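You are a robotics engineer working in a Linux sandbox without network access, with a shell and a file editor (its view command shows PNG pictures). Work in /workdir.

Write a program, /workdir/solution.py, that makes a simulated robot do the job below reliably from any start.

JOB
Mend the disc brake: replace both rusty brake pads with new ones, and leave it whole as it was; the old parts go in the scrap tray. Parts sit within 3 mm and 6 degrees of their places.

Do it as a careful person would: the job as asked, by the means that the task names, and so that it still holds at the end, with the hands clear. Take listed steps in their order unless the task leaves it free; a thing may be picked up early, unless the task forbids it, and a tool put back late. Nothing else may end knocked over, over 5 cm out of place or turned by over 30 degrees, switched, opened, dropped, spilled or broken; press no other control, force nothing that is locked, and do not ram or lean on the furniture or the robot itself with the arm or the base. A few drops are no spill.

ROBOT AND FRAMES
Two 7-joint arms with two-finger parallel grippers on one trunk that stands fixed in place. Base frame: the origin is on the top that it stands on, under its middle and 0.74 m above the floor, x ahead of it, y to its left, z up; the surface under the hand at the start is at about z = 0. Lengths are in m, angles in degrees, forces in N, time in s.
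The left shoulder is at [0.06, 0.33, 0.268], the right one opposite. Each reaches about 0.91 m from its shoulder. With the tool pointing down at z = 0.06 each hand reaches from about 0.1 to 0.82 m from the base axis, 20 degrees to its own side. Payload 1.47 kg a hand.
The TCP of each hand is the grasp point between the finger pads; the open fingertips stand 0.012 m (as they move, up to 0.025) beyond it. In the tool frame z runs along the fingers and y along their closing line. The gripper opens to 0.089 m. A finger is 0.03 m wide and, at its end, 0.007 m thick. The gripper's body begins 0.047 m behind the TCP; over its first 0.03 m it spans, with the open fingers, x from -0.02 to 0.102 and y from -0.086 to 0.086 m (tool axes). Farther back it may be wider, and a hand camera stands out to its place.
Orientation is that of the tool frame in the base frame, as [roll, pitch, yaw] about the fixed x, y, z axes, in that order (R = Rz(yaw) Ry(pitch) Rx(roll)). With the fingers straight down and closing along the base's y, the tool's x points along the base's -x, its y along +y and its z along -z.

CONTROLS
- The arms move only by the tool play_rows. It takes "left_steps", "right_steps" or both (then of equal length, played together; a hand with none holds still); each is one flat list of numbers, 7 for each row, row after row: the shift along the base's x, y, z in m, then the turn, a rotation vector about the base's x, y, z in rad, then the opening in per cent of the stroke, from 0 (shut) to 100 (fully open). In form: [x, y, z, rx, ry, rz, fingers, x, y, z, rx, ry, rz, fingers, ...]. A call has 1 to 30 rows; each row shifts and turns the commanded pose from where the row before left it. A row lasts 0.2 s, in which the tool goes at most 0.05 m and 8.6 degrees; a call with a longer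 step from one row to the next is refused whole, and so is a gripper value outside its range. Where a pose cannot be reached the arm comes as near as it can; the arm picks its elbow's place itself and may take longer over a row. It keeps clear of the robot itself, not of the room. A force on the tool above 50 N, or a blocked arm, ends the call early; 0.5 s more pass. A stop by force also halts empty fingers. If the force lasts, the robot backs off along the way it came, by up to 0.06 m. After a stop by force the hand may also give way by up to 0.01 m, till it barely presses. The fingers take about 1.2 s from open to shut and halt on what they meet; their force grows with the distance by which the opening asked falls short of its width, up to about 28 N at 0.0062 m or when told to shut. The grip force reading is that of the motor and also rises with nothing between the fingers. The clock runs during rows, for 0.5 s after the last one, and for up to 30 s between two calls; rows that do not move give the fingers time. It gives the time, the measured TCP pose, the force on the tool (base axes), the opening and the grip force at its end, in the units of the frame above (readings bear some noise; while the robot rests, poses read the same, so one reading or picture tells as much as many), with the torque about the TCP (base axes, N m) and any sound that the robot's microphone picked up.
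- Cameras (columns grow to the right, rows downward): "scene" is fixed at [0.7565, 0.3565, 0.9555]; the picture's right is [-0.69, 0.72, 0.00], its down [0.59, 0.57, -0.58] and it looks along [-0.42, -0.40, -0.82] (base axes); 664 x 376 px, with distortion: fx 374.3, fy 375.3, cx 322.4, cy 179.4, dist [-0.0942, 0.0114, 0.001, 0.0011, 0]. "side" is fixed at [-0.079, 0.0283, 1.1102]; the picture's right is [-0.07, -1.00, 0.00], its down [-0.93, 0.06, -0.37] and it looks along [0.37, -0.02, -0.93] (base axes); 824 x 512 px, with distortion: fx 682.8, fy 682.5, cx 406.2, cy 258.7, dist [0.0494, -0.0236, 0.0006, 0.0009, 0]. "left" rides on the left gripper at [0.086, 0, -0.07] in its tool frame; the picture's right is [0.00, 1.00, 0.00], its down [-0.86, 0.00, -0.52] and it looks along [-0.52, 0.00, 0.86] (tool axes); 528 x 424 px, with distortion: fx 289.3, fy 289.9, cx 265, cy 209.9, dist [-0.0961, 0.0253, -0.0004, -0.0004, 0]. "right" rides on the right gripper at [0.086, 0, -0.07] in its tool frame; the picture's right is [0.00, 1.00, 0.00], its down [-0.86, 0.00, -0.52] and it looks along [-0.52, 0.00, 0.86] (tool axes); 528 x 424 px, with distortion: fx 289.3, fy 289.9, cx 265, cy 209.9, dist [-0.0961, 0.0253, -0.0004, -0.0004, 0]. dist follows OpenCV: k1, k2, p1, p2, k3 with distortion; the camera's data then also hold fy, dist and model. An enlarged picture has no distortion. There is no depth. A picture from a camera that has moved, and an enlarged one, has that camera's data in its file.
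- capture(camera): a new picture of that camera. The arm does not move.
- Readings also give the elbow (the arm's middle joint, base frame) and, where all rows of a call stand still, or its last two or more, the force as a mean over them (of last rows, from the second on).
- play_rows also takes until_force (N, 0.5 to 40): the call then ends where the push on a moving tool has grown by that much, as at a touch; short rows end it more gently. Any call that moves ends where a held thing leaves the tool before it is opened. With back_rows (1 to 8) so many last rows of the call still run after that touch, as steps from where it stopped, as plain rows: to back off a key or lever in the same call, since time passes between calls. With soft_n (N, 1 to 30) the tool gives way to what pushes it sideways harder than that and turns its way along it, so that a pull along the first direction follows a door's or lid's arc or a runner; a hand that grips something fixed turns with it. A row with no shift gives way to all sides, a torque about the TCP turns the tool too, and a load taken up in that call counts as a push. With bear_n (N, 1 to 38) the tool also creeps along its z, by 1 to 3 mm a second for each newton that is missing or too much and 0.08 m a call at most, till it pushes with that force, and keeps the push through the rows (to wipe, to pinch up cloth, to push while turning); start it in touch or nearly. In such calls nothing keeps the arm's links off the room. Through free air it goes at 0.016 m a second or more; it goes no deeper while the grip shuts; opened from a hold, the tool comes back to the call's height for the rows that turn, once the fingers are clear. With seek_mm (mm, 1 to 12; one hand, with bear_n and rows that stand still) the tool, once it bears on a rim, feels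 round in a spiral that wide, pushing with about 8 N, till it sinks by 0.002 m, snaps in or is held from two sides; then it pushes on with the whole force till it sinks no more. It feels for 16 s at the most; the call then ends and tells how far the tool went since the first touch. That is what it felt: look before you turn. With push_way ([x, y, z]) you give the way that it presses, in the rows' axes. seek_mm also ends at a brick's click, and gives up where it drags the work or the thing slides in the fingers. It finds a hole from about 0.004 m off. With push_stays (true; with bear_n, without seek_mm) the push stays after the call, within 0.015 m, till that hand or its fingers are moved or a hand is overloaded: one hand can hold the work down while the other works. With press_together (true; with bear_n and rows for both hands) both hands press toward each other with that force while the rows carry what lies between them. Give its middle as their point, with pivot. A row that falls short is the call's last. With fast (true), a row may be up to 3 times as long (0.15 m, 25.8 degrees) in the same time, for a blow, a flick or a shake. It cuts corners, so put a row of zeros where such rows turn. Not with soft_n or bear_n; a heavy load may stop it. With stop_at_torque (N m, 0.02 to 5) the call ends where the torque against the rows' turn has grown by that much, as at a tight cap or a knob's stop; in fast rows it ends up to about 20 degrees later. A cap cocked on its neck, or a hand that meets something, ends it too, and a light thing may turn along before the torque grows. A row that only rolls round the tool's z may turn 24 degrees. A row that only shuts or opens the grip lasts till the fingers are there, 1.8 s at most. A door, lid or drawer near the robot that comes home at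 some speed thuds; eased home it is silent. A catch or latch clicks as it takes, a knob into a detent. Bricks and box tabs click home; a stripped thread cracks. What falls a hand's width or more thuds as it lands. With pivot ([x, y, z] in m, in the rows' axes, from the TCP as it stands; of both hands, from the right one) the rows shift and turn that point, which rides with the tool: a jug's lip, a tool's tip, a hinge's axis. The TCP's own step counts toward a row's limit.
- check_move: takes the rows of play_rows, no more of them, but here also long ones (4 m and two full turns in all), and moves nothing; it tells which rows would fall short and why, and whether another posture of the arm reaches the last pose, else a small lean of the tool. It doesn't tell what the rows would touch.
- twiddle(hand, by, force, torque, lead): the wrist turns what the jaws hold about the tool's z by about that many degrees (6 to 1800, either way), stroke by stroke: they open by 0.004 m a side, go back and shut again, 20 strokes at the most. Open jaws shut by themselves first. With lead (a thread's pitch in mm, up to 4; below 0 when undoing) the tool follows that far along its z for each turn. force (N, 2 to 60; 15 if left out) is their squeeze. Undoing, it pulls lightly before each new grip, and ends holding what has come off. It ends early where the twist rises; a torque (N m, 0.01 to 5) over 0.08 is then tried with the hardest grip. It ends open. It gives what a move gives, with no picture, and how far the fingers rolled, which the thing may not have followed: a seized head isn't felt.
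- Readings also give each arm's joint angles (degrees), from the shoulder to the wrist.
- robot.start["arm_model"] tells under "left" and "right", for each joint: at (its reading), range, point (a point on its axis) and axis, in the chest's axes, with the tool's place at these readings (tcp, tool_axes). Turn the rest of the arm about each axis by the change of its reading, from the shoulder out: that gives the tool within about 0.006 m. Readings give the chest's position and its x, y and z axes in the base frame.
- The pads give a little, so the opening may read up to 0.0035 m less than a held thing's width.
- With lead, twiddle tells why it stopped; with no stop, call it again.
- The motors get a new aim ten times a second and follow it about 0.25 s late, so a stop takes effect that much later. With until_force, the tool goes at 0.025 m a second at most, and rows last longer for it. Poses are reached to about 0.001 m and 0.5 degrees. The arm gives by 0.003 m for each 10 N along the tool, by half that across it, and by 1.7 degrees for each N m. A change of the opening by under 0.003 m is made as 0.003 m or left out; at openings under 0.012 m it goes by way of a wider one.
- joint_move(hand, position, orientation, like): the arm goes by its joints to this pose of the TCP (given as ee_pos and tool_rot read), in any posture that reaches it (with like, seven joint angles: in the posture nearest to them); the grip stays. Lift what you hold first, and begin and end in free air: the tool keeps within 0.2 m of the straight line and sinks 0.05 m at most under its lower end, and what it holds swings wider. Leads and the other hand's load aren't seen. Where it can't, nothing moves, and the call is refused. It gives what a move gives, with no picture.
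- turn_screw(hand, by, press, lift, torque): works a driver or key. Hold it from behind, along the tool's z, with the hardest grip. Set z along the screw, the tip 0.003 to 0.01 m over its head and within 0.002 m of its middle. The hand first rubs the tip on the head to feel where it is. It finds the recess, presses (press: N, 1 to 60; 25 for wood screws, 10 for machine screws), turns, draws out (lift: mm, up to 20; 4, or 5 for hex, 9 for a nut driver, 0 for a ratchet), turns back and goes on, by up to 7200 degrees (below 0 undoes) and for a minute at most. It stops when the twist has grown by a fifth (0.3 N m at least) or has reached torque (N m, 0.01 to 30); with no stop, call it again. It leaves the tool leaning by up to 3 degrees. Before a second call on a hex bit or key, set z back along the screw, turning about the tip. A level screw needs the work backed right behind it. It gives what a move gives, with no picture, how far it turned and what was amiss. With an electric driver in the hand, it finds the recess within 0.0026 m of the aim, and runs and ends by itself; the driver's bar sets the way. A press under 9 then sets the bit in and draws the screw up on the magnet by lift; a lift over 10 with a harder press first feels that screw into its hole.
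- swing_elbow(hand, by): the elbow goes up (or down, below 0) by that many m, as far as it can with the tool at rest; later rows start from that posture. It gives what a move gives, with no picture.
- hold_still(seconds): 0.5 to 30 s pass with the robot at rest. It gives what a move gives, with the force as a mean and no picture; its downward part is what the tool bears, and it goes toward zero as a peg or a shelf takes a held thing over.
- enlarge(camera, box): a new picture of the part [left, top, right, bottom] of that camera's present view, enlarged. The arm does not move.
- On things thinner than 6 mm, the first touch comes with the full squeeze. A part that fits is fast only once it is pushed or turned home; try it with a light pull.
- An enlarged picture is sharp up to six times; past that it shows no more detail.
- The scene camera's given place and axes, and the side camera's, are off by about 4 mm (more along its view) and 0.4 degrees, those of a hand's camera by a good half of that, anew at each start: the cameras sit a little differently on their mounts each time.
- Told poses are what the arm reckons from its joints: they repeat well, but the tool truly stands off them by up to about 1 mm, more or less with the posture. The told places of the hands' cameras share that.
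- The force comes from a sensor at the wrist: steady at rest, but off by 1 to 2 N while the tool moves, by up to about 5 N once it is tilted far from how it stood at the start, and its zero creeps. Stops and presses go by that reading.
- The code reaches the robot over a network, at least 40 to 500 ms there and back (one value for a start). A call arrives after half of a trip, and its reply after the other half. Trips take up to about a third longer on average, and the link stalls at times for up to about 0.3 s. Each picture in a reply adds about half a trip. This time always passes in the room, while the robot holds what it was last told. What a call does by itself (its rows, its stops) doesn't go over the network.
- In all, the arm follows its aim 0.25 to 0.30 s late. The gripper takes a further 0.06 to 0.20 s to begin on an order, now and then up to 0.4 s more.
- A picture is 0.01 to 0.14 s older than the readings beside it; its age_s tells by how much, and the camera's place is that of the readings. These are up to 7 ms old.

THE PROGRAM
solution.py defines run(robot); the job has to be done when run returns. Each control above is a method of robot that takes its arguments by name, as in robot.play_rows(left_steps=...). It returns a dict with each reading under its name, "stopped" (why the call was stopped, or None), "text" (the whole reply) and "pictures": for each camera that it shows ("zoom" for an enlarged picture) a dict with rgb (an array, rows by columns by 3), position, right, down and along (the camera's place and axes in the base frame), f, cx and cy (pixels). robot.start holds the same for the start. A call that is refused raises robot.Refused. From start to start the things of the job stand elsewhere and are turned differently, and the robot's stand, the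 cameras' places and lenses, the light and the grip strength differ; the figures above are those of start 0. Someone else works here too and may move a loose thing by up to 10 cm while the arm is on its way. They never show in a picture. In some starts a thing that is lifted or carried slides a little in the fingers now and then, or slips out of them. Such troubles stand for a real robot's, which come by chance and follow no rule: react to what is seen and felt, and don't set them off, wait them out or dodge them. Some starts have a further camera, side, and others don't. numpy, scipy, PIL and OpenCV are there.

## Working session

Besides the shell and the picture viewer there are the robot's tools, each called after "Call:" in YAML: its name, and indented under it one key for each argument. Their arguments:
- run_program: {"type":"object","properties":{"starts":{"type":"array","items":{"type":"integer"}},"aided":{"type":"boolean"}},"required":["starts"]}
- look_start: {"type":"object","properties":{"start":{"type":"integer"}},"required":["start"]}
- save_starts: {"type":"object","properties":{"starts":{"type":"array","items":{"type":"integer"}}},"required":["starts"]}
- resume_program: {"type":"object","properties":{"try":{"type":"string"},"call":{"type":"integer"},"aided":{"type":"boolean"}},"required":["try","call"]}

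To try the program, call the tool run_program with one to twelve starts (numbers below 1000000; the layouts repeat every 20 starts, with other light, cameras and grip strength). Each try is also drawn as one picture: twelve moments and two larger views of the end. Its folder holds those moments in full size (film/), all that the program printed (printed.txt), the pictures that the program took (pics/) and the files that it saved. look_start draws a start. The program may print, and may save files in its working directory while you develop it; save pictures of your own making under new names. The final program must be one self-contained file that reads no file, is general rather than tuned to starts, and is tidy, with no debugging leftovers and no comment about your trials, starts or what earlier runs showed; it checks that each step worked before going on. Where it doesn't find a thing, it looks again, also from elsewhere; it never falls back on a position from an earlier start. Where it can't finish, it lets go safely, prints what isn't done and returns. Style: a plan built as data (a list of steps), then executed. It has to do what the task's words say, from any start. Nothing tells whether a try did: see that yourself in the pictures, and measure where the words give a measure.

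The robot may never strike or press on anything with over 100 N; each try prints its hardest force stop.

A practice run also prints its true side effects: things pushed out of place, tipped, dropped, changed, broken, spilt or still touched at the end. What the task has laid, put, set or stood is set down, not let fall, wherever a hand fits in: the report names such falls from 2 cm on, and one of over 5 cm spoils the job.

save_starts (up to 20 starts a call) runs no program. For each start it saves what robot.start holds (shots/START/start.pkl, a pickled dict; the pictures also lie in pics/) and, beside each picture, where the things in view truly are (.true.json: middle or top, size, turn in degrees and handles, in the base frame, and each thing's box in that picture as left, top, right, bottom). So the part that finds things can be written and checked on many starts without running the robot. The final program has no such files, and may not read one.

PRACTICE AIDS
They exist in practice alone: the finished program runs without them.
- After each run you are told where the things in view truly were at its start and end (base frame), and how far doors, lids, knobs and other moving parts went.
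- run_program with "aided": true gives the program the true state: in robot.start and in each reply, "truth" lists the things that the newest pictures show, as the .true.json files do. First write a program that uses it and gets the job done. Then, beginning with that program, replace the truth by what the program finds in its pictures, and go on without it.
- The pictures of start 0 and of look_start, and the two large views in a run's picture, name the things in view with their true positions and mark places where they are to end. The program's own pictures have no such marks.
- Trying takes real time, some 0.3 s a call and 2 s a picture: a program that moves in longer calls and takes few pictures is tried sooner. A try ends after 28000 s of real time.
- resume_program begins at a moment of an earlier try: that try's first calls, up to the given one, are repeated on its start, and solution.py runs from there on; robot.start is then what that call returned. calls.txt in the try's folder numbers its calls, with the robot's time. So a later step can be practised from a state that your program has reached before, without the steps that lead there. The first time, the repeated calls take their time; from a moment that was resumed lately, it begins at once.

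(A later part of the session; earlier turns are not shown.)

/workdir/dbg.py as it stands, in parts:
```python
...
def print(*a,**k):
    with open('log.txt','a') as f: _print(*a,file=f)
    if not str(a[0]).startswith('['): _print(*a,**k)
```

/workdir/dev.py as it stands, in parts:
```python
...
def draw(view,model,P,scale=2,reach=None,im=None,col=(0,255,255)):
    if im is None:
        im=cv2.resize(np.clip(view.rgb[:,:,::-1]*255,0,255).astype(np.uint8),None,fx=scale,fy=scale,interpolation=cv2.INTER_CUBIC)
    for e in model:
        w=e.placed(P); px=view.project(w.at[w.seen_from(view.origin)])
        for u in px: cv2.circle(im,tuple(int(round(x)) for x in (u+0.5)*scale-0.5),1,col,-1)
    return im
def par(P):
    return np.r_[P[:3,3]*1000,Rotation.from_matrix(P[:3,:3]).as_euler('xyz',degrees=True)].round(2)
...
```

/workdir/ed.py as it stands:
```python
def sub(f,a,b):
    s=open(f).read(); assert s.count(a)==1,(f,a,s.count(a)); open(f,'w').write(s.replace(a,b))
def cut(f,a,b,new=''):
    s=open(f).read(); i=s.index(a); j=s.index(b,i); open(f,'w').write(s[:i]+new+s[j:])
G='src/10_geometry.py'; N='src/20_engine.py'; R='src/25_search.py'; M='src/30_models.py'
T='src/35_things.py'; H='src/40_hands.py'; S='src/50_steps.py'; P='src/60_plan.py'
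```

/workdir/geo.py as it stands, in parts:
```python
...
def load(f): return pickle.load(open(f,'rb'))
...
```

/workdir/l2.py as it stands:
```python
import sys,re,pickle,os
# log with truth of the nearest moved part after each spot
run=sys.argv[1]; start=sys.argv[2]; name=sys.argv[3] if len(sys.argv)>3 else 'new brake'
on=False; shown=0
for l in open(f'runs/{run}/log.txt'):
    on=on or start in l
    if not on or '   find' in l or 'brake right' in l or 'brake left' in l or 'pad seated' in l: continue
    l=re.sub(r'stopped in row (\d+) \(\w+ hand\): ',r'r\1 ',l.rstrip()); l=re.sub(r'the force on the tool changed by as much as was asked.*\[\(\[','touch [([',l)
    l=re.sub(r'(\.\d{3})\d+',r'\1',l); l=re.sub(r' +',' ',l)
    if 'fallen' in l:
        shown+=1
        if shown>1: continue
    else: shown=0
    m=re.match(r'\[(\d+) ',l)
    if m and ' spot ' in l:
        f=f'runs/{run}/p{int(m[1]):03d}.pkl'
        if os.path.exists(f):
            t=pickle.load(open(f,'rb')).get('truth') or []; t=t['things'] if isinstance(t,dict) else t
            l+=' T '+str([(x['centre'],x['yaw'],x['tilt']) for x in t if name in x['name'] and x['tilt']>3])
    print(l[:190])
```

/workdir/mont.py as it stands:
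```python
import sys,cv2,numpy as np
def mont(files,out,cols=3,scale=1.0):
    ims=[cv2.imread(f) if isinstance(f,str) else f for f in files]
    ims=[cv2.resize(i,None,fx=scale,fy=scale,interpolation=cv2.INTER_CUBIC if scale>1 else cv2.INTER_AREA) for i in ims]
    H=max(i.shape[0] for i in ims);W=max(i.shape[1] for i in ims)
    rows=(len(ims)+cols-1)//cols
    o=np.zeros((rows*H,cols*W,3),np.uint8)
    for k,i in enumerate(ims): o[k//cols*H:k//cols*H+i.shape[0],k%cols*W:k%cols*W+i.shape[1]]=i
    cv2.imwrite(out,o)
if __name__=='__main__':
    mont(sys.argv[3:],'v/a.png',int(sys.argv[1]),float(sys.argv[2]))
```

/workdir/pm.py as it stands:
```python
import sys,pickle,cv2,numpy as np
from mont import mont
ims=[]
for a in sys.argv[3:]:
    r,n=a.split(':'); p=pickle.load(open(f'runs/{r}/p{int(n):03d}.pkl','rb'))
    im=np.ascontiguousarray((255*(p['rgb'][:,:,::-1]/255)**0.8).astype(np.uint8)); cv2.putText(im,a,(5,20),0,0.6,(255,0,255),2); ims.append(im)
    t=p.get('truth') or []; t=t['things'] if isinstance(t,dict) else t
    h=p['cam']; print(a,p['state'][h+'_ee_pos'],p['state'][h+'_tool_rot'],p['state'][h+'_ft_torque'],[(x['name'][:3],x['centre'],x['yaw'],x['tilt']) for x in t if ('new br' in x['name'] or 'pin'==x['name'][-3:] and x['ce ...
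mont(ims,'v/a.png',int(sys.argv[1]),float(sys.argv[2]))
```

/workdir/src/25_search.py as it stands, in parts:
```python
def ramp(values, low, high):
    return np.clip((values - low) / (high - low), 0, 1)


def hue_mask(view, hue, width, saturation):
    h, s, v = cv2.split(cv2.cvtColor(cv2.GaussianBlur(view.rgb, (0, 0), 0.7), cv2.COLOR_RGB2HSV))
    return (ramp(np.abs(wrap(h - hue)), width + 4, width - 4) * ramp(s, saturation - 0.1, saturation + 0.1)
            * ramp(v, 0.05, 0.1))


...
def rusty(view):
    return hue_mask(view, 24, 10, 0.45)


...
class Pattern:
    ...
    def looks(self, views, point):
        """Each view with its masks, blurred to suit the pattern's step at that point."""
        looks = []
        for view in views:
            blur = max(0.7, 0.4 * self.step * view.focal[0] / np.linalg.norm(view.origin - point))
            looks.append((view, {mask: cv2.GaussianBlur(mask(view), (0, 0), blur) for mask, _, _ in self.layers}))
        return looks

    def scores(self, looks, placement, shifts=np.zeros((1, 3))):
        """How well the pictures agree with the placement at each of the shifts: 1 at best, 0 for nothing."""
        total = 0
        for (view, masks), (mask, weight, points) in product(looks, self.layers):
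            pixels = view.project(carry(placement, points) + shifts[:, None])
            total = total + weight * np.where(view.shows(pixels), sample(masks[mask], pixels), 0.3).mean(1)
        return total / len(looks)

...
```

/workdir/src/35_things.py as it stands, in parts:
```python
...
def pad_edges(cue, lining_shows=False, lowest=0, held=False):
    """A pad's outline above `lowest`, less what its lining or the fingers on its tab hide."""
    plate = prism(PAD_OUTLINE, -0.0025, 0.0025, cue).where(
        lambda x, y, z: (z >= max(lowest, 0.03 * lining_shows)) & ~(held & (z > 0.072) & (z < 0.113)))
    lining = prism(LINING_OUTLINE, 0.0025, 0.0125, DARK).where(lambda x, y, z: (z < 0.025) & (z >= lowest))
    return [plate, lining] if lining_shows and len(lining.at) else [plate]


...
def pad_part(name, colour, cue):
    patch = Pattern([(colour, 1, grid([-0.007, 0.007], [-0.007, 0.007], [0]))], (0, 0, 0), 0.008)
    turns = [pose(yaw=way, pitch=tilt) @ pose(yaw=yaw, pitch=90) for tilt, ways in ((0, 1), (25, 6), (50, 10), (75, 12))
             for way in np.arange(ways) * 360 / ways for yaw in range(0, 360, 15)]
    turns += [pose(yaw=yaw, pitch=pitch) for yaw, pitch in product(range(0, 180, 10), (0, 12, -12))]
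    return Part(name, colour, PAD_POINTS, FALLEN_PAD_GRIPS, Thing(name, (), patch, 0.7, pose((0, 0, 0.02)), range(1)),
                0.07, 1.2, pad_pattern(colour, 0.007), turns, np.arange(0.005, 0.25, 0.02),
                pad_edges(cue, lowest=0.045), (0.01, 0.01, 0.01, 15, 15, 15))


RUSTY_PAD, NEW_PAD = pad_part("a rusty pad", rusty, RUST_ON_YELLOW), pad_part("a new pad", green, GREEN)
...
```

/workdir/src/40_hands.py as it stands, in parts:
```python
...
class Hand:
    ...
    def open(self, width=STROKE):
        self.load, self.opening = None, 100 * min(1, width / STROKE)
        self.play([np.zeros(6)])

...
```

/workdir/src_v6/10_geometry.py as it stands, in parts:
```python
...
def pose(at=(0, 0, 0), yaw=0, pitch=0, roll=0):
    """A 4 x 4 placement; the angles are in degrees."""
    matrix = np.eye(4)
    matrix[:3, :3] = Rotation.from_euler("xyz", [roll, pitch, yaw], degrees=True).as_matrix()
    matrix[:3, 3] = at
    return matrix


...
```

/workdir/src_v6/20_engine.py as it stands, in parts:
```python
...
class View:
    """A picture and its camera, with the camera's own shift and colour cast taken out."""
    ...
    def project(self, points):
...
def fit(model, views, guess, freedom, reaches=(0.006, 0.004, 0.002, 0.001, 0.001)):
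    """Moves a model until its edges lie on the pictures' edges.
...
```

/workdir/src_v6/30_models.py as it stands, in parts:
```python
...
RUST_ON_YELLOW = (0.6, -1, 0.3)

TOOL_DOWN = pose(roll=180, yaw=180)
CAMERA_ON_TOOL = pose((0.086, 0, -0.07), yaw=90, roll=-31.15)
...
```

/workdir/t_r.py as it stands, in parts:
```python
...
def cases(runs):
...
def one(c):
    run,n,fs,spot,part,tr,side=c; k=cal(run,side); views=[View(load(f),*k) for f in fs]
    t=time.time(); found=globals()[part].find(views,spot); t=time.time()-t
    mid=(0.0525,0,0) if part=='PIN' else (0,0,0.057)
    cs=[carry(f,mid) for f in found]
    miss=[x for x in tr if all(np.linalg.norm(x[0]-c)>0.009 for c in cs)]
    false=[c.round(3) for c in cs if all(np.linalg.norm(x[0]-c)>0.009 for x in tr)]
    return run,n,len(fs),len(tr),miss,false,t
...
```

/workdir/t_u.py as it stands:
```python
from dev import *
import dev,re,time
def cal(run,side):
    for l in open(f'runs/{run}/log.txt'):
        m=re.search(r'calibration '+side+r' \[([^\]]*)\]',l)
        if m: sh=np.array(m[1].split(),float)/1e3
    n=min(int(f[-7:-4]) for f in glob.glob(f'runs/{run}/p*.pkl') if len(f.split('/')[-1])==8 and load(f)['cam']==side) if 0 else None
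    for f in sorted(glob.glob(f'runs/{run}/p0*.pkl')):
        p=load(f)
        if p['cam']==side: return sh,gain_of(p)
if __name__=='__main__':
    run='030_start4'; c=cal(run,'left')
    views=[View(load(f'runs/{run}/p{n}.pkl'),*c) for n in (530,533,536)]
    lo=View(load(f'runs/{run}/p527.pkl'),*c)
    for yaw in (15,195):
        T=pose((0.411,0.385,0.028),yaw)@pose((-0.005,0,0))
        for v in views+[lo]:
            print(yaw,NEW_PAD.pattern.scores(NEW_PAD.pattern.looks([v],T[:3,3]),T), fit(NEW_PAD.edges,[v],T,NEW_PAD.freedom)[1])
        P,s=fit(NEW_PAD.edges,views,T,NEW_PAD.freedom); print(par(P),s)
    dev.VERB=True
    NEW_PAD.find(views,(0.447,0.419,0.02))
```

```bash
cd /workdir; python3 l2.py 036_start47 "== scrap the near" rusty | grep -v "unwind\|by joints" | head -48; echo ...; python3 l2.py 036_start47 "== fit the second" | grep -v "unwind\|by joints" | head -60
```

```text
[153 196s] == scrap the near rusty pad
[155 197s] there 1.0
[169 213s] DROPPED a rusty pad at [0.359, -0.077, 0.344] width 0.0
[170 218s] LOST a rusty pad [366.3 -78.3 246.1 -0.3 0.2 0. ] the held thing left the tool
scrap the near rusty pad: a rusty pad slipped out of the fingers
[174 225s] tray growth 0.0 rim 0.999
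[174 225s] == scrap the near rusty pad
[177 230s] there 1.0
[182 239s] STOP r11 touch [([0.349, -0.076, 0.208], [-0.2, -0.7, -0.1], 0.044)]
[182 239s] touched [ -0.3 0.2 -17.2 0. -0.3 -0.5]
scrap the near rusty pad: the fingers met something on their way to a rusty pad
[187 247s] tray growth 0.009 rim 1.038
[187 247s] == scrap the near rusty pad
[190 252s] there 1.0
[196 261s] STOP r11 touch [([0.349, -0.076, 0.207], [-1.3, -1.9, 0.5], 0.044)]
[196 261s] touched [ -0. 0.1 -16.2 0.1 -0. -0.2]
scrap the near rusty pad: the fingers met something on their way to a rusty pad
[201 269s] tray growth 0.005 rim 1.049
[201 269s] == scrap the near rusty pad
[204 274s] there 1.0
[216 282s] spot [ 0.442 -0.075 0.02 ] 3 T [([0.373, -0.056, 0.168], -85.0, 66)]
[216 282s] fallen a rusty pad [418.8 -81.6 92.1 3.2 2.7 179. ] 0.12 0.44
[225 295s] spot [ 0.442 -0.075 0.02 ] 3 T [([0.373, -0.056, 0.168], -85.0, 66)]
[225 295s] fallen a rusty pad [420.1 -76.8 94.4 -0.4 -3.5 0.3] 0.29 0.67
[234 313s] spot [ 0.371 -0.088 0.02 ] 3 T [([0.373, -0.056, 0.168], -85.0, 66)]
[234 313s] fallen a rusty pad [419.3 -63.5 99.1 8.3 -3.4 -15.7] 0.19 0.62
[243 331s] spot [ 0.371 -0.088 0.02 ] 3 T [([0.373, -0.056, 0.168], -85.0, 66)]
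[243 331s] fallen a rusty pad [414.4 -79.7 94.5 2. 0.9 173.3] 0.23 0.57
[252 346s] spot [ 0.418 -0.180 0.02 ] 3 T [([0.373, -0.056, 0.168], -85.0, 66)]
[252 346s] fallen a rusty pad [412.8 -79.3 96.4 -1.9 -1. 11.2] 0.12 0.42
[261 360s] spot [ 0.418 -0.180 0.02 ] 3 T [([0.373, -0.056, 0.168], -85.0, 66)]
[261 360s] fallen a rusty pad [414.5 -84.2 94.9 -4.7 -0.8 -1.6] 0.31 0.64
[271 376s] spot [0.42 0.012 0.02 ] 2 T [([0.373, -0.056, 0.168], -85.0, 66)]
[271 376s] fallen a rusty pad [399.6 -79. 98.8 -1.4 6. -0.8] 0.1 0.61
[280 388s] spot [0.42 0.012 0.02 ] 3 T [([0.373, -0.056, 0.168], -85.0, 66)]
[280 388s] fallen a rusty pad [423.2 -78.6 96.4 -1.2 -5.7 -0.2] 0.28 0.58
[284 402s] spot [0.42 0.091 0.02 ] 1 T [([0.373, -0.056, 0.168], -85.0, 66)]
[294 419s] spot [0.42 0.091 0.02 ] 3 T [([0.373, -0.056, 0.168], -85.0, 66)]
[294 419s] fallen a rusty pad [ 404.2 -100.1 173.8 96.5 74.2 -142.3] 0.21 0.73
[303 431s] spot [0.5 0.048 0.02 ] 1 T [([0.373, -0.056, 0.168], -85.0, 66)]
[314 454s] spot [0.5 0.048 0.02 ] 3 T [([0.373, -0.056, 0.168], -85.0, 66)]
[314 454s] fallen a rusty pad [415. -68.9 97.6 3.7 -1.3 1.1] 0.18 0.63
[331 476s] spot [ 0.396 -0.308 0.02 ] 3 T [([0.373, -0.056, 0.168], -85.0, 66)]
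[340 488s] spot [ 0.396 -0.308 0.02 ] 3 T [([0.373, -0.056, 0.168], -85.0, 66)]
[353 505s] spot [ 0.33 -0.007 0.02 ] 3 T [([0.373, -0.056, 0.168], -85.0, 66)]
[353 505s] fallen a rusty pad [416. -77.7 94.4 -0.7 -1.7 -0.2] 0.23 0.67
[362 523s] spot [ 0.33 -0.007 0.02 ] 3 T [([0.373, -0.056, 0.168], -85.0, 66)]
[362 523s] fallen a rusty pad [376.4 -94.2 158.2 70.8 13.6 179. ] 0.24 0.41
...
[1051 1663s] == fit the second new pad
[1053 1664s] there 0.0
[1060 1686s] short [ 456.5 -161.5 225. 180. 20. -9.4] [ 452.1 -148.1 231.8 179.8 18.4 -15.6] [49.8, 63.5, -22.8, 17.6, 30.1, 116.2, 30.4]
fit the second new pad: the left arm fell short of its aim
[1062 1692s] == fit the second new pad
[1064 1693s] there 0.0
[1071 1715s] short [ 456. -161.5 225. 180. 20. -10. ] [ 451.5 -147.3 230.5 -179.8 18.5 -16.2] [52.8, 62.5, -33.8, 21.3, 38.3, 116.1, 27.3]
fit the second new pad: the left arm fell short of its aim
[1073 1720s] == fit the second new pad
[1075 1722s] there 0.0
[1112 1784s] spot [0.248 0.34 0.02 ] 3 T [([0.251, 0.38, 0.008], -25.0, 90)]
[1112 1784s] fallen a new pad [ 226.9 327.1 13.4 -161.4 89.2 -96.2] 0.95 0.84
[1113 1784s] grip 50 0.028 False [264. 407.7 36.1 179.7 15.8 65.2] 0.012
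[1125 1810s] DROPPED a new pad at [0.268, 0.415, 0.07] width 0.0
[1126 1816s] LOST a new pad [ 232.3 336.8 50.5 -132.4 89.1 -67.2] the held thing left the tool
fit the second new pad: a new pad slipped out of the fingers
[1131 1828s] == fit the second new pad
[1133 1829s] there 0.0
[1145 1840s] spot [0.268 0.419 0.02 ] 3 T [([0.256, 0.389, 0.008], -22.0, 90)]
[1145 1840s] fallen a new pad [ 235.4 335.1 14.7 -156.3 89. -87.8] 0.99 0.87
[1146 1840s] grip 51 0.028 False [265.5 411.8 38.2 179.6 0.9 68.4] 0.016
[1168 1892s] pad in hand [ 2. -0.5 0.9 0.4 -4. -0.2] [ 387.4 -195.5 206.5 0.3 -11. -90.3] tool [ 5.1 1.2 100. 179.6 4. 0.1] 0.716
[1172 1898s] pad in hand [ 0.6 1. 0.4 0.5 -0.6 -0. ] [366.4 -77. 204.5 0.3 -0.5 0.1] tool [ 5.6 1.2 99.5 179. 4.7 0.1] 0.582
[1173 1900s] STOP r2 the force on the tool passed its limit at 61 N (the readings are from after the [([0.375, -0.075, 0.293], [-0.4, 0.6, -1.8], 0.027)]
fit the second new pad: the left arm was stopped: None
[1174 1901s] == fit the second new pad
[1176 1902s] pad in hand [-6.3 -0.6 10.6 -0.3 5.3 0. ] [359.5 -76.6 204.2 -0.4 5.2 0.1] tool [ 3.6 1.3 89.6 179.3 -0.7 0.1] 0.664
[1177 1904s] STOP r2 the force on the tool passed its limit at 60 N (the readings are from after the [([0.370, -0.075, 0.293], [-1.0, 1.2, 1.9], 0.027)]
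fit the second new pad: the left arm was stopped: None
[1178 1905s] == fit the second new pad
[1180 1906s] pad in hand [-3. -0.4 1.3 -0.4 2.2 -0.1] [363.9 -78.2 205.1 -0.6 1.7 -0.1] tool [ 3.2 1.1 88.5 179.7 -2.9 0.1] 0.552
[1181 1907s] STOP r2 the force on the tool passed its limit at 71 N (the readings are from after the [([0.371, -0.076, 0.293], [-0.4, 0.8, 0.6], 0.027)]
fit the second new pad: the left arm was stopped: None
[1182 1908s] == clear the left hand
[1188 1918s] STOP r13 touch [([0.137, -0.000, 0.088], [-0.3, 0.0, -2.8], 0.027)]
Not done: fit the second new pad; clear the left hand; start the left pin; advance the left pin; press the left pin home; start the right pin; advance the right pin; press the right pin homeException ignored on flushing sys.stdout:
BrokenPipeError: [Errno 32] Broken pipe
```

```bash
cd /workdir && python3 pm.py 3 1 036_start47:177 036_start47:225 036_start47:222 036_start47:219 036_start47:234 036_start47:1172 2>&1 | cut -c1-220; python3 l2.py 036_start42 "== scrap the near" rusty 2>/dev/null | grep -v "unwind\|by joints" | grep -v "fallen.* 0\.[0-5][0-9]* 0\.[0-9]*$" | head -70
```

```text
036_start47:177 [0.3377, -0.0759, 0.3006] [180.0, -0.2, -179.9] [0.09, 0.0, 0.01] [('rus', [0.372, -0.056, 0.168], -87.0, 66)]
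036_start47:225 [0.5188, -0.1547, 0.3092] [-179.7, 0.0, -46.0] [0.08, -0.04, 0.01] [('rus', [0.373, -0.056, 0.168], -85.0, 66)]
036_start47:222 [0.4733, 0.0315, 0.3093] [179.8, 0.0, 73.7] [0.12, 0.0, 0.01] [('rus', [0.373, -0.056, 0.168], -85.0, 66)]
036_start47:219 [0.3354, -0.1015, 0.3099] [179.8, 0.0, -166.6] [0.08, -0.01, 0.0] [('rus', [0.373, -0.056, 0.168], -85.0, 66)]
036_start47:234 [0.3628, 0.0444, 0.3109] [-179.9, -21.9, -165.0] [0.07, -0.02, -0.03] [('rus', [0.373, -0.056, 0.168], -85.0, 66)]
036_start47:1172 [0.3712, -0.0763, 0.304] [179.3, 4.2, 0.2] [0.39, 0.28, 0.03] [('rus', [0.373, -0.056, 0.168], -85.0, 66), ('rus', [0.438, -0.319, 0.012], 1.0, 90)]
[132 168s] == scrap the near rusty pad
[134 169s] there 1.0
[150 187s] DROPPED a rusty pad at [0.447, -0.234, 0.344] width 0.0
[151 195s] LOST a rusty pad [ 426.5 -173.9 269.1 -0.5 44.9 -70.7] the held thing left the tool
scrap the near rusty pad: a rusty pad slipped out of the fingers
[159 203s] tray growth 0.0 rim 0.998
[159 203s] == scrap the near rusty pad
[162 208s] there 0.003
[174 218s] spot [ 0.441 -0.183 0.02 ] 3 T [([0.421, -0.196, 0.008], 160.0, 90)]
[174 218s] fallen a rusty pad [ 439.3 -142.8 14. 128. 86.8 17.5] 0.64 0.87
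[183 235s] spot [ 0.441 -0.183 0.02 ] 3 T [([0.421, -0.196, 0.008], 160.0, 90)]
[183 235s] fallen a rusty pad [ 440.2 -142.7 12.1 139.3 88.7 28.9] 0.69 0.82
[184 235s] grip 147 0.079 True [ 427.7 -175.7 27. -179.1 1. -110.4] 0.010
[200 275s] STOP r25 touch [([0.175, 0.001, 0.024], [-0.3, 0.2, -1.9], 0.079)]
[216 290s] spot [0.191 0.012 0.02 ] 3 T [([0.155, 0.01, 0.008], 69.0, 90)]
[225 306s] spot [0.191 0.012 0.02 ] 3 T [([0.155, 0.01, 0.008], 69.0, 90)]
[234 323s] spot [0.120 0.022 0.02 ] 3 T [([0.155, 0.01, 0.008], 69.0, 90)]
[243 340s] spot [0.120 0.022 0.02 ] 3 T [([0.155, 0.01, 0.008], 69.0, 90)]
[246 350s] spot [0.560 0.043 0.02 ] 1 T [([0.155, 0.01, 0.008], 69.0, 90)]
[256 363s] spot [0.560 0.043 0.02 ] 3 T [([0.155, 0.01, 0.008], 69.0, 90)]
[263 375s] spot [0.467 0.094 0.02 ] 1 T [([0.155, 0.01, 0.008], 69.0, 90)]
[275 395s] spot [0.467 0.094 0.02 ] 3 T [([0.155, 0.01, 0.008], 69.0, 90)]
[275 395s] spot [0.496 0.164 0.02 ] 0 T [([0.155, 0.01, 0.008], 69.0, 90)]
[282 410s] spot [0.496 0.164 0.02 ] 2 T [([0.155, 0.01, 0.008], 69.0, 90)]
[294 427s] spot [0.475 0.019 0.02 ] 1 T [([0.155, 0.01, 0.008], 69.0, 90)]
[304 443s] spot [0.475 0.019 0.02 ] 3 T [([0.155, 0.01, 0.008], 69.0, 90)]
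[316 459s] spot [0.392 0.141 0.02 ] 1 T [([0.155, 0.01, 0.008], 69.0, 90)]
[325 474s] spot [0.392 0.141 0.02 ] 3 T [([0.155, 0.01, 0.008], 69.0, 90)]
[328 479s] spot [0.476 0.333 0.02 ] 0 T [([0.155, 0.01, 0.008], 69.0, 90)]
[328 479s] spot [0.476 0.333 0.02 ] 0 T [([0.155, 0.01, 0.008], 69.0, 90)]
[331 482s] spot [ 0.527 -0.04 0.02 ] 1 T [([0.155, 0.01, 0.008], 69.0, 90)]
[341 497s] spot [ 0.527 -0.04 0.02 ] 3 T [([0.155, 0.01, 0.008], 69.0, 90)]
[354 514s] spot [ 0.183 -0.009 0.02 ] 3 T [([0.155, 0.01, 0.008], 69.0, 90)]
[354 514s] fallen a rusty pad [208.9 -8.7 12.6 -79. 89.3 79.9] 0.78 0.87
[355 514s] grip 51 0.028 False [132.3 20.5 37.6 179.3 -0.1 158.9] 0.015
[370 549s] STOP r24 touch [([0.171, 0.019, 0.033], [-0.7, 0.1, -2.8], 0.028)]
[387 568s] spot [0.225 0.004 0.02 ] 3 T [([0.196, 0.01, 0.008], 69.0, 90)]
[396 586s] spot [0.225 0.004 0.02 ] 3 T [([0.196, 0.01, 0.008], 69.0, 90)]
[402 599s] spot [ 0.464 -0.083 0.02 ] 2 T [([0.196, 0.01, 0.008], 69.0, 90)]
[411 610s] spot [ 0.464 -0.083 0.02 ] 3 T [([0.196, 0.01, 0.008], 69.0, 90)]
[417 626s] spot [0.513 0.012 0.02 ] 1 T [([0.196, 0.01, 0.008], 69.0, 90)]
[426 642s] spot [0.513 0.012 0.02 ] 3 T [([0.196, 0.01, 0.008], 69.0, 90)]
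[432 650s] spot [0.465 0.092 0.02 ] 1 T [([0.196, 0.01, 0.008], 69.0, 90)]
[442 667s] spot [0.465 0.092 0.02 ] 3 T [([0.196, 0.01, 0.008], 69.0, 90)]
[442 667s] spot [0.493 0.161 0.02 ] 0 T [([0.196, 0.01, 0.008], 69.0, 90)]
[449 682s] spot [0.493 0.161 0.02 ] 2 T [([0.196, 0.01, 0.008], 69.0, 90)]
[470 712s] spot [0.391 0.09 0.02 ] 1 T [([0.196, 0.01, 0.008], 69.0, 90)]
[479 723s] spot [0.391 0.09 0.02 ] 3 T [([0.196, 0.01, 0.008], 69.0, 90)]
[483 733s] spot [0.391 0.168 0.02 ] 1 T [([0.196, 0.01, 0.008], 69.0, 90)]
[493 750s] spot [0.391 0.168 0.02 ] 3 T [([0.196, 0.01, 0.008], 69.0, 90)]
[496 754s] spot [0.47 0.336 0.02 ] 0 T [([0.196, 0.01, 0.008], 69.0, 90)]
[496 754s] spot [0.47 0.336 0.02 ] 0 T [([0.196, 0.01, 0.008], 69.0, 90)]
[509 770s] spot [0.225 0.003 0.02 ] 3 T [([0.196, 0.01, 0.008], 69.0, 90)]
[509 770s] fallen a rusty pad [248.8 -7.9 11.9 -63.1 89.5 96. ] 0.68 0.87
[510 770s] grip 51 0.028 False [172.2 21.1 36.9 179.6 -0.2 159.1] 0.015
[525 804s] STOP r23 touch [([0.171, 0.017, 0.038], [-0.5, 0.2, -2.9], 0.028)]
scrap the near rusty pad: a rusty pad could not be gripped as the job needs
[533 818s] tray growth 0.0 rim 0.994
[533 818s] == scrap the near rusty pad
[538 827s] there 0.000
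[550 837s] spot [ 0.249 -0.004 0.02 ] 3 T [([0.224, -0.002, 0.008], 69.0, 90)]
[559 854s] spot [ 0.249 -0.004 0.02 ] 3 T [([0.224, -0.002, 0.008], 69.0, 90)]
[565 868s] spot [ 0.478 -0.075 0.02 ] 2 T [([0.224, -0.002, 0.008], 69.0, 90)]
[574 880s] spot [ 0.478 -0.075 0.02 ] 3 T [([0.224, -0.002, 0.008], 69.0, 90)]
[578 889s] spot [0.516 0.021 0.02 ] 1 T [([0.224, -0.002, 0.008], 69.0, 90)]
[588 906s] spot [0.516 0.021 0.02 ] 3 T [([0.224, -0.002, 0.008], 69.0, 90)]
[594 913s] spot [0.466 0.094 0.02 ] 1 T [([0.224, -0.002, 0.008], 69.0, 90)]
[604 929s] spot [0.466 0.094 0.02 ] 3 T [([0.224, -0.002, 0.008], 69.0, 90)]
[604 929s] spot [0.495 0.163 0.02 ] 0 T [([0.224, -0.002, 0.008], 69.0, 90)]
[611 944s] spot [0.495 0.163 0.02 ] 2 T [([0.224, -0.002, 0.008], 69.0, 90)]
```

View /workdir/v/a.png

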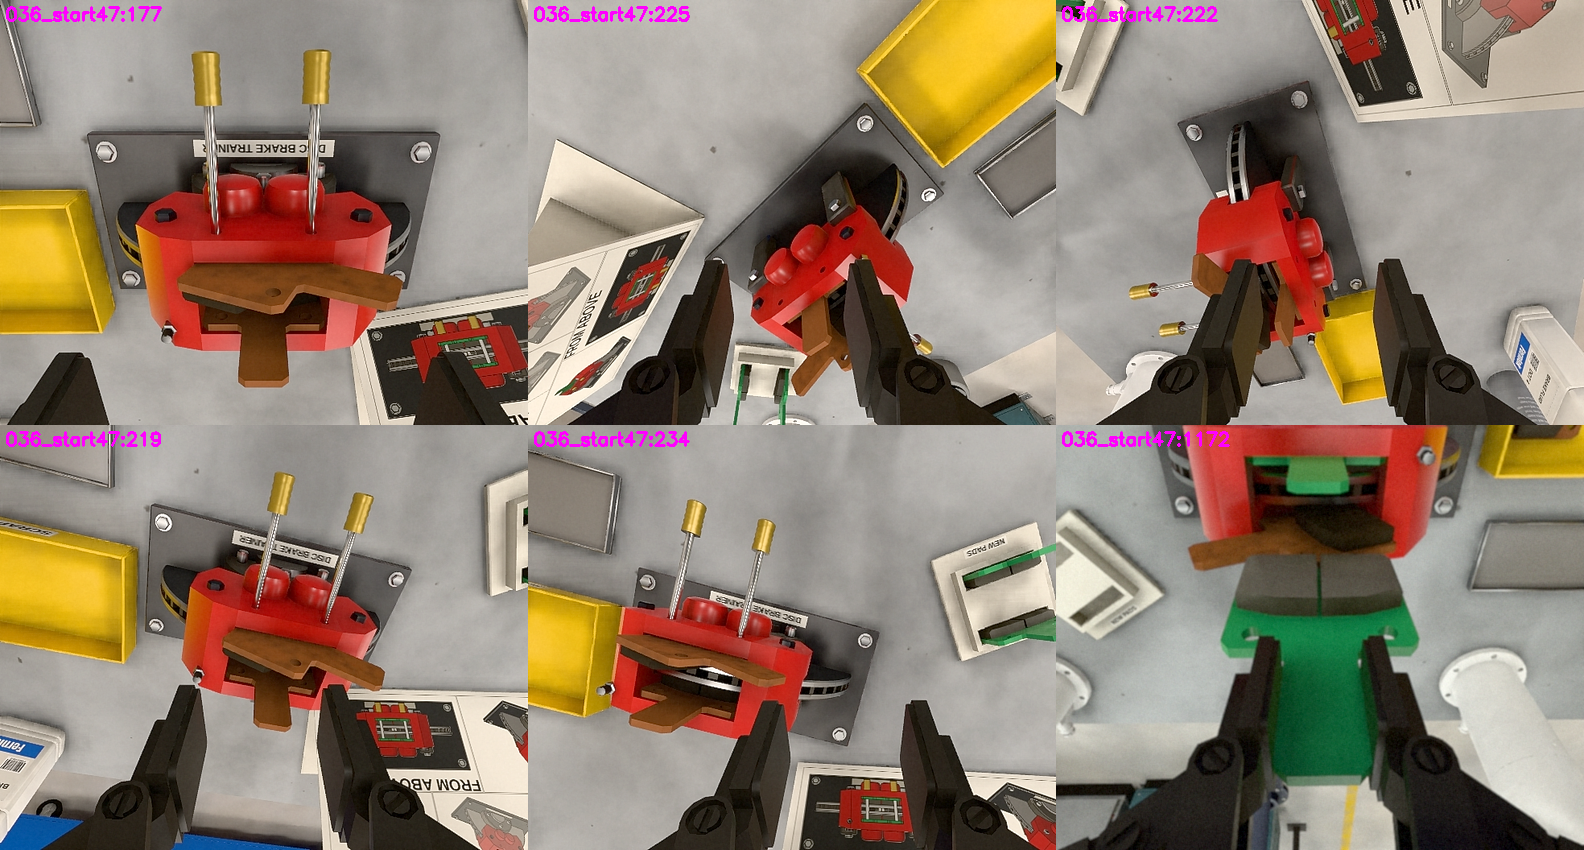

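```bash
cd /workdir && grep -n "^\[216 \|^\[225 \|^\[387 " runs/036_start42/log.txt | cut -c1-160; python3 - <<'E'
from t_u import *
run='036_start42'; ims=[]
for side,ns in (('right',(210,213,216)),('left',(348,351,354))):
    c=cal(run,side); print(c)
    for n in ns:
        try: v=View(load(f'runs/{run}/p{n}.pkl'),*c)
        except FileNotFoundError: print('no',n); continue
        ims+=[np.clip(v.rgb[:,:,::-1]*255,0,255).astype(np.uint8)]
        px=v.project(np.array([0.175,0.003,0.012])); col=v.rgb[int(px[1])-4:int(px[1])+5,int(px[0])-4:int(px[0])+5]
        print(n,col.mean((0,1)),cv2.cvtColor(col.copy(),cv2.COLOR_RGB2HSV).mean((0,1)))
mont(ims,'v/a.png',3,1)
E
```

```text
111:[216 290s]    spot [0.1912 0.0128 0.02  ] 3
112:[216 290s]    fallen a rusty pad [207.4 -11.   13.  111.4  89.2 -89.3] 0.5 0.86
113:[216 290s]    fallen a rusty pad [207.4 -11.   13.  112.   89.2 -88.7] 0.5 0.86
114:[216 290s]    fallen a rusty pad [207.4 -11.   13.  112.   89.2 -88.7] 0.5 0.86
115:[225 306s]    spot [0.1912 0.0128 0.02  ] 3
116:[225 306s]    fallen a rusty pad [208.2  -9.9  10.5 -67.1  89.4  91.8] 0.46 0.82
117:[225 306s]    fallen a rusty pad [208.2  -9.9  10.5 -67.5  89.4  91.4] 0.46 0.82
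118:[225 306s]    fallen a rusty pad [208.2  -9.9  10.4 -66.   89.4  92.9] 0.46 0.82
235:[387 568s]    spot [0.2252 0.0047 0.02  ] 3
236:[387 568s]    fallen a rusty pad [ 248.2  -10.2   11.6 -119.    89.3   40.3] 0.59 0.86
237:[387 568s]    fallen a rusty pad [ 248.2  -10.2   11.6 -118.9   89.3   40.4] 0.59 0.86
238:[387 568s]    fallen a rusty pad [ 248.2  -10.2   11.7 -120.9   89.3   38.4] 0.59 0.86
(array([-0.0018, -0.0012,  0.0065]), array([0.9822, 0.9897, 1.0293]))
210 [0.4045 0.2169 0.0707] [26.2833  0.8257  0.4045]
213 [0.3353 0.173  0.0404] [26.9875  0.881   0.3353]
216 [0.3911 0.208  0.0688] [25.9166  0.8248  0.3911]
(array([-0.0001,  0.0012,  0.0003]), array([0.9373, 1.0054, 1.0655]))
348 [0.3824 0.2004 0.0623] [25.9004  0.8379  0.3824]
351 [0.4533 0.2424 0.083 ] [25.8431  0.8173  0.4533]
354 [0.4266 0.2273 0.0771] [25.79    0.8198  0.4266]
```

View /workdir/v/a.png

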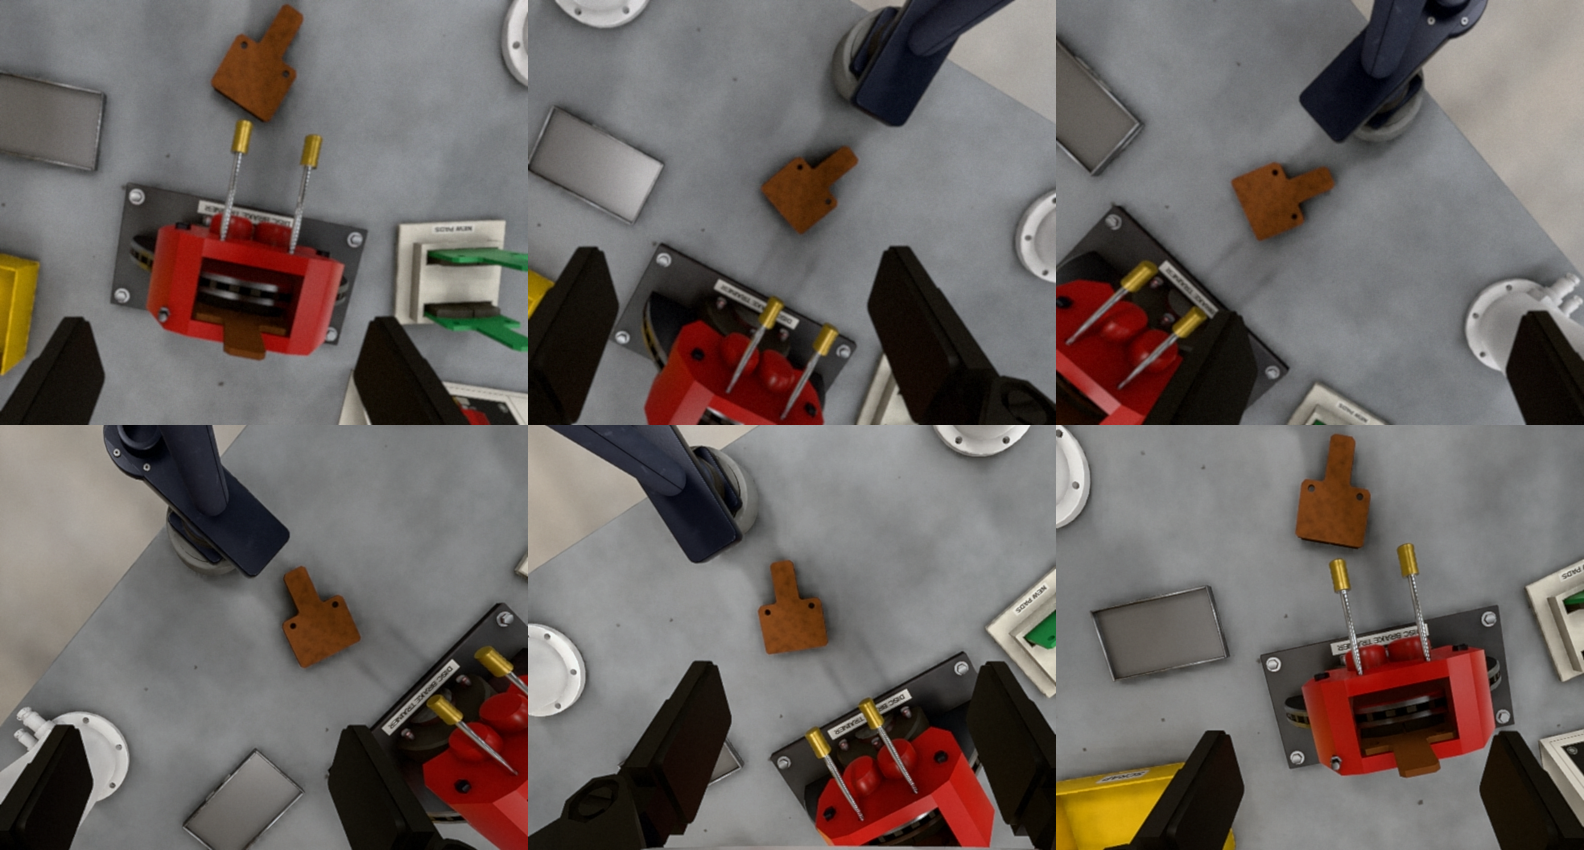

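```bash
cd /workdir && cp -r src src_v7 && grep -n "STOP" runs/036_start58/log.txt | grep -v "as much as" | cut -c1-250 | head; grep -n "cue\|DARK\|GREEN\|BRASS\|RUST_ON" src/*.py | cut -c1-170; python3 - <<'E'
import json,glob
for t in json.load(open(sorted(glob.glob('shots/0/pics/*side.true.json'))[0]))['things']: print(t['name'],t.get('size'))
E
```

```text
84:[207 295s]    STOP stopped in row 3 (right hand): the held thing left the tool; the commanded pose is now the measured one [([0.4044, 0.0227, 0.3162], [-0.2, 0.9, 1.9], 0.0)]
96:[228 329s]    STOP stopped in row 2 (right hand): the held thing left the tool; the commanded pose is now the measured one [([0.4048, 0.0238, 0.345], [-0.3, 0.7, 2.1], 0.0)]
217:[402 628s]    STOP stopped in row 7 (right hand): the held thing left the tool; the commanded pose is now the measured one [([0.1736, 0.0239, 0.0678], [0.5, 0.6, -0.3], 0.0)]
244:[435 682s]    STOP stopped in row 3 (right hand): the held thing left the tool; the commanded pose is now the measured one [([0.1698, 0.0231, 0.1129], [0.7, 0.5, -0.2], 0.0)]
src/20_engine.py:36:    """Points along a model's edges. `cue` weighs red, green and blue so that the body is the higher side."""
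src/20_engine.py:40:    cue: tuple
src/20_engine.py:53:        return Edges(carry(placement, self.at), self.along @ turn, self.out @ turn, self.cue, faces)
src/20_engine.py:58:        return Edges(self.at[keep], self.along[keep], self.out[keep], self.cue, faces)
src/20_engine.py:61:def lines(segments, cue, spacing=0.002):
src/20_engine.py:70:    return Edges(at, along, unit(out), cue, faces if faces.shape[1] == 2 else None)
src/20_engine.py:73:def prism(outline, back, front, cue, spacing=0.002):
src/20_engine.py:82:    return lines(segments, cue, spacing)
src/20_engine.py:90:def ring(radius, x, cue, facing=0):
src/20_engine.py:93:    return lines([((x, *a), (x, *b), (facing, *unit(a + b))) for a, b in zip(points, np.roll(points, -1, 0))], cue)
src/20_engine.py:102:    """Looks across each visible edge point, within `reach` m, for the step that its cue describes.
src/20_engine.py:115:    image = cv2.GaussianBlur(view.rgb @ np.float32(edges.cue), (0, 0), 0.7)
src/30_models.py:3:DARK = (-0.33, -0.33, -0.33)
src/30_models.py:4:GREEN = (-0.7, 1, -0.3)
src/30_models.py:5:BRASS = (0, 1, -1)
src/30_models.py:6:RUST_ON_YELLOW = (0.6, -1, 0.3)
src/30_models.py:15:    ((0.0155, side * 0.0526, -0.0054), (0.0155, side * 0.0526, -0.0214), (0, side, 0)))], DARK, 0.001)]
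src/35_things.py:36:def pad_edges(cue, lining_shows=False, lowest=0, held=False):
src/35_things.py:38:    plate = prism(PAD_OUTLINE, -0.0025, 0.0025, cue).where(
src/35_things.py:40:    lining = prism(LINING_OUTLINE, 0.0025, 0.0125, DARK).where(lambda x, y, z: (z < 0.025) & (z >= lowest))
src/35_things.py:58:HEAD_EDGES = [prism(circle(0.0068), 0.0006, HEAD_LENGTH, BRASS, 0.0012)]
src/35_things.py:59:GRIPPED_HEAD_EDGES = [ring(0.006, 0, BRASS).where(lambda x, y, z: z < 0.0045),
src/35_things.py:60:                      ring(0.007, HEAD_LENGTH, BRASS, 1).where(lambda x, y, z: z > 0.003)]
src/35_things.py:223:def pad_part(name, colour, cue):
src/35_things.py:230:                pad_edges(cue, lowest=0.045), (0.01, 0.01, 0.01, 15, 15, 15))
src/35_things.py:233:RUSTY_PAD, NEW_PAD = pad_part("a rusty pad", rusty, RUST_ON_YELLOW), pad_part("a new pad", green, GREEN)
src/50_steps.py:124:        model = pad_edges(part.edges[0].cue, shows_lining(hand.held @ about, view.origin), held=True)
src/50_steps.py:154:            pad, support = fit(pad_edges(GREEN, lowest=0.07), [view], brake @ seat, (0.0003, 0.001, 0.003, 1, 0.2, 0.5))
src/50_steps.py:426:        pad, support = fit(pad_edges(GREEN, lowest=0.045), [view], rough, (0.003, 0.003, 0.002, 0.5, 1, 2),
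new brake pad [0.08, 0.015, 0.114]
new brake pad [0.08, 0.015, 0.114]
retaining pin [0.014, 0.014, 0.105]
retaining pin [0.014, 0.014, 0.105]
rusty brake pad [0.08, 0.015, 0.114]
rusty brake pad [0.08, 0.015, 0.114]
scrap tray inside [0.21, 0.124]
pin dish [0.15, 0.09, 0.012]
scrap tray [0.22, 0.135, 0.045]
leaflet [0.42, 0.193, 0.265]
```

```bash
cd /workdir && sed -n '78,100p' runs/036_start58/log.txt | grep -v "   find\|brake right" | sed 's/  */ /g' | cut -c1-200; cat > /tmp/e.py <<'E'
from ed import *
sub(N,'''`cue` weighs red, green and blue so that the body is the higher side."""''','''`cue` turns a view into an image in which the body is the higher side."""''')
sub(N,'    cue: tuple\n','    cue: callable\n')
sub(N,'view.rgb @ np.float32(edges.cue)','edges.cue(view)')
cut(M,'DARK = (','TOOL_DOWN =','''def blend(*weights):
    """A cue for edges that weighs red, green and blue."""
    return lambda view: view.rgb @ np.float32(weights)


DARK, GREEN, BRASS = blend(-0.33, -0.33, -0.33), blend(-0.7, 1, -0.3), blend(0, 1, -1)

''')
sub(R,'''def hue_mask(view, hue, width, saturation):''','''def hue_mask(view, hue, width, saturation, brightness=0.05):''')
sub(R,'ramp(v, 0.05, 0.1))','ramp(v, brightness, brightness + 0.05))')
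sub(R,'hue_mask(view, 24, 10, 0.45)','hue_mask(view, 24, 10, 0.45, 0.1)')
sub(T,'rusty, RUST_ON_YELLOW)','rusty, rusty)')
sub(T,'''for tilt, ways in ((0, 1), (25, 6), (50, 10), (75, 12))
             for way in np.arange(ways) * 360 / ways for yaw in range(0, 360, 15)]''','''for tilt, ways in TILTS
             for way in ways for yaw in range(0, 360, 15)]''')
sub(T,'''def pad_part(''','''TILTS = ((0, [0]), (25, range(0, 360, 60)), (50, range(0, 360, 36)), (72, range(0, 360, 30)), (90, range(0, 180, 30)))


def pad_part(''')
E
python3 /tmp/e.py; cat > t_v.py <<'E'
from t_r import *
import dev
cs={(c[0],c[1]):c for c in cases(['036'])}
dev.VERB=True
for k in [('036_start42',174),('036_start42',216),('036_start42',225),('036_start47',216),('036_start47',225),('036_start47',234),('036_start47',243),('036_start47',353),('036_start47',362)]:
    if k in cs: print(k,cs[k][5],cs[k][3]); print(one(cs[k])[4:])
E
python3 t_v.py
```

```text
[192 273s] there 1.0
[205 287s] DROPPED a rusty pad at [0.4038, 0.0244, 0.235] width 0.0267
scrap the far rusty pad: the right arm was stopped: None
[206 293s] == scrap the far rusty pad
[207 295s] STOP stopped in row 3 (right hand): the held thing left the tool; the commanded pose is now the measured one [([0.4044, 0.0227, 0.3162], [-0.2, 0.9, 1.9], 0.0)]
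[208 296s] LOST a rusty pad [ 411.8 21.8 217.2 0.4 0.3 -179.9] stopped in row 3 (right hand): the held thing left the tool; the commanded pose is now the measured one
scrap the far rusty pad: a rusty pad slipped out of the fingers
[212 303s] tray growth -0.012024581 rim 0.9998718
[212 303s] == scrap the far rusty pad
[215 308s] there 1.0
[228 329s] STOP stopped in row 2 (right hand): the held thing left the tool; the commanded pose is now the measured one [([0.4048, 0.0238, 0.345], [-0.3, 0.7, 2.1], 0.0)]
[229 330s] LOST a rusty pad [412.1 23.3 245.7 -0.1 -0.2 179.6] stopped in row 2 (right hand): the held thing left the tool; the commanded pose is now the measured one
scrap the far rusty pad: a rusty pad slipped out of the fingers
('036_start42', 174) [([0.421, -0.196, 0.008], 90)] [ 0.4419 -0.1831  0.02  ]
   fallen a rusty pad [ 440.29 -143.02   10.92 -132.5    88.69  117.07] 0.89 0.87
   fallen a rusty pad [ 440.29 -143.02   10.92 -132.31   88.68  117.26] 0.89 0.87
   fallen a rusty pad [ 440.29 -143.03   11.17 -137.23   88.56  112.34] 0.89 0.86
([], [], 6.876978635787964)
('036_start42', 216) [([0.155, 0.01, 0.008], 90)] [0.1912 0.0128 0.02  ]
   fallen a rusty pad [207.42 -11.08  11.3  104.24  89.02 -96.42] 0.89 0.86
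   fallen a rusty pad [207.41 -11.09  11.23 102.99  89.09 -97.68] 0.9 0.86
   fallen a rusty pad [207.42 -11.08  11.31 104.71  89.   -95.95] 0.89 0.86
([], [], 7.1881256103515625)
('036_start47', 216) [([0.373, -0.056, 0.168], 66), ([0.408, -0.075, 0.153], 0)] [ 0.4424 -0.0751  0.02  ]
   fallen a rusty pad [ 412.53  -76.55   93.52   -0.02   -0.16 -179.88] 0.63 0.44
([([0.373, -0.056, 0.168], 66), ([0.408, -0.075, 0.153], 0)], [], 2.8008782863616943)
('036_start47', 234) [([0.373, -0.056, 0.168], 66), ([0.408, -0.075, 0.153], 0)] [ 0.3714 -0.0881  0.02  ]
   fallen a rusty pad [411.92 -78.28  95.71   1.13  -0.19 179.4 ] 0.58 0.62
   fallen a rusty pad [411.92 -78.28  95.71  -1.13   0.19  -0.6 ] 0.58 0.62
   fallen a rusty pad [ 416.43 -145.08  -17.72   12.32   -0.95  -65.21] 0.38 0.43
([([0.373, -0.056, 0.168], 66), ([0.408, -0.075, 0.153], 0)], [], 6.703619718551636)
('036_start47', 353) [([0.373, -0.056, 0.168], 66)] [ 0.33  -0.007  0.02 ]
   fallen a rusty pad [413.11 -76.68  93.93   0.14   0.15 179.8 ] 0.77 0.66
   fallen a rusty pad [413.11 -76.68  93.93   0.14   0.15 179.8 ] 0.77 0.66
   fallen a rusty pad [ 367.5  -109.68  144.63   66.22   -2.88 -178.98] 0.66 0.56
([], [array([ 0.413, -0.077,  0.151])], 7.614432334899902)
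```

```bash
cd /workdir && cat > t_v.py <<'E'
from t_r import *
import dev,os
run='036_start47'; c=cal(run,'right'); T=pose((0.3675,-0.1097,0.1446),-179,-2.9,66.2); ims=[]
for n in (216,225,234,243,252,261,353,362):
    fs=[f'runs/{run}/p{k:03d}.pkl' for k in range(n,n-25,-1) if os.path.exists(f'runs/{run}/p{k:03d}.pkl')][:3][::-1]
    views=[View(load(f),*c) for f in fs]
    P,s=fit(RUSTY_PAD.edges,views,T,RUSTY_PAD.freedom)
    full=pad_edges(rusty)
    print(n,par(P),round(s,2),[RUSTY_PAD.pattern.scores(RUSTY_PAD.pattern.looks([v],T[:3,3]),P)[0].round(2) for v in views],[round(fit(RUSTY_PAD.edges,[v],P,(1e-4,)*3+(0.1,)*3)[1],2) for v in views], round(fit(full,views,T,RUSTY_PAD.freedom)[1],2))
    if n in (234,353):
        for v in views:
            im=draw(v,RUSTY_PAD.edges,P,1); m=(rusty(v)*255).astype(np.uint8); ims+=[im,cv2.cvtColor(m,cv2.COLOR_GRAY2BGR)]
mont(ims,'v/a.png',4,0.8)
E
python3 t_v.py
```

```text
216 [ 367.79 -109.56  143.69   66.69   -2.17 -178.89] 0.78 [np.float32(-0.0), np.float32(0.33), np.float32(0.26)] [0.0, np.float64(0.79), np.float64(0.77)] 0.66
225 [ 369.81 -106.82  141.52   64.47   -1.78 -177.93] 0.57 [np.float32(0.59), np.float32(0.46), np.float32(0.58)] [np.float64(0.62), np.float64(0.5), np.float64(0.67)] 0.47
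234 [ 369.24 -108.16  141.71   66.44   -1.59 -178.6 ] 0.67 [np.float32(0.09), np.float32(0.6), np.float32(0.48)] [np.float64(0.33), np.float64(0.77), np.float64(0.64)] 0.51
243 [ 366.97 -107.51  143.14   65.05   -2.42 -178.86] 0.53 [np.float32(0.27), np.float32(0.5), np.float32(0.66)] [np.float64(0.38), np.float64(0.77), np.float64(0.65)] 0.48
252 [ 367.59 -109.39  143.02   66.87   -2.19 -178.99] 0.76 [np.float32(-0.0), np.float32(0.37), np.float32(0.22)] [0.0, np.float64(0.62), np.float64(0.87)] 0.65
261 [ 368.05 -107.55  142.76   64.69   -1.61 -179.01] 0.69 [np.float32(0.59), np.float32(0.83), np.float32(0.5)] [np.float64(0.61), np.float64(0.8), np.float64(0.85)] 0.56
353 [ 367.43 -109.68  144.63   66.21   -2.93 -179.01] 0.65 [np.float32(0.56), np.float32(0.38), np.float32(0.71)] [np.float64(0.85), np.float64(0.41), np.float64(0.76)] 0.52
362 [ 369.44 -108.3   144.55   66.8    -2.3  -178.16] 0.67 [np.float32(0.46), np.float32(0.56), np.float32(0.65)] [np.float64(0.49), np.float64(0.75), np.float64(0.88)] 0.47
```

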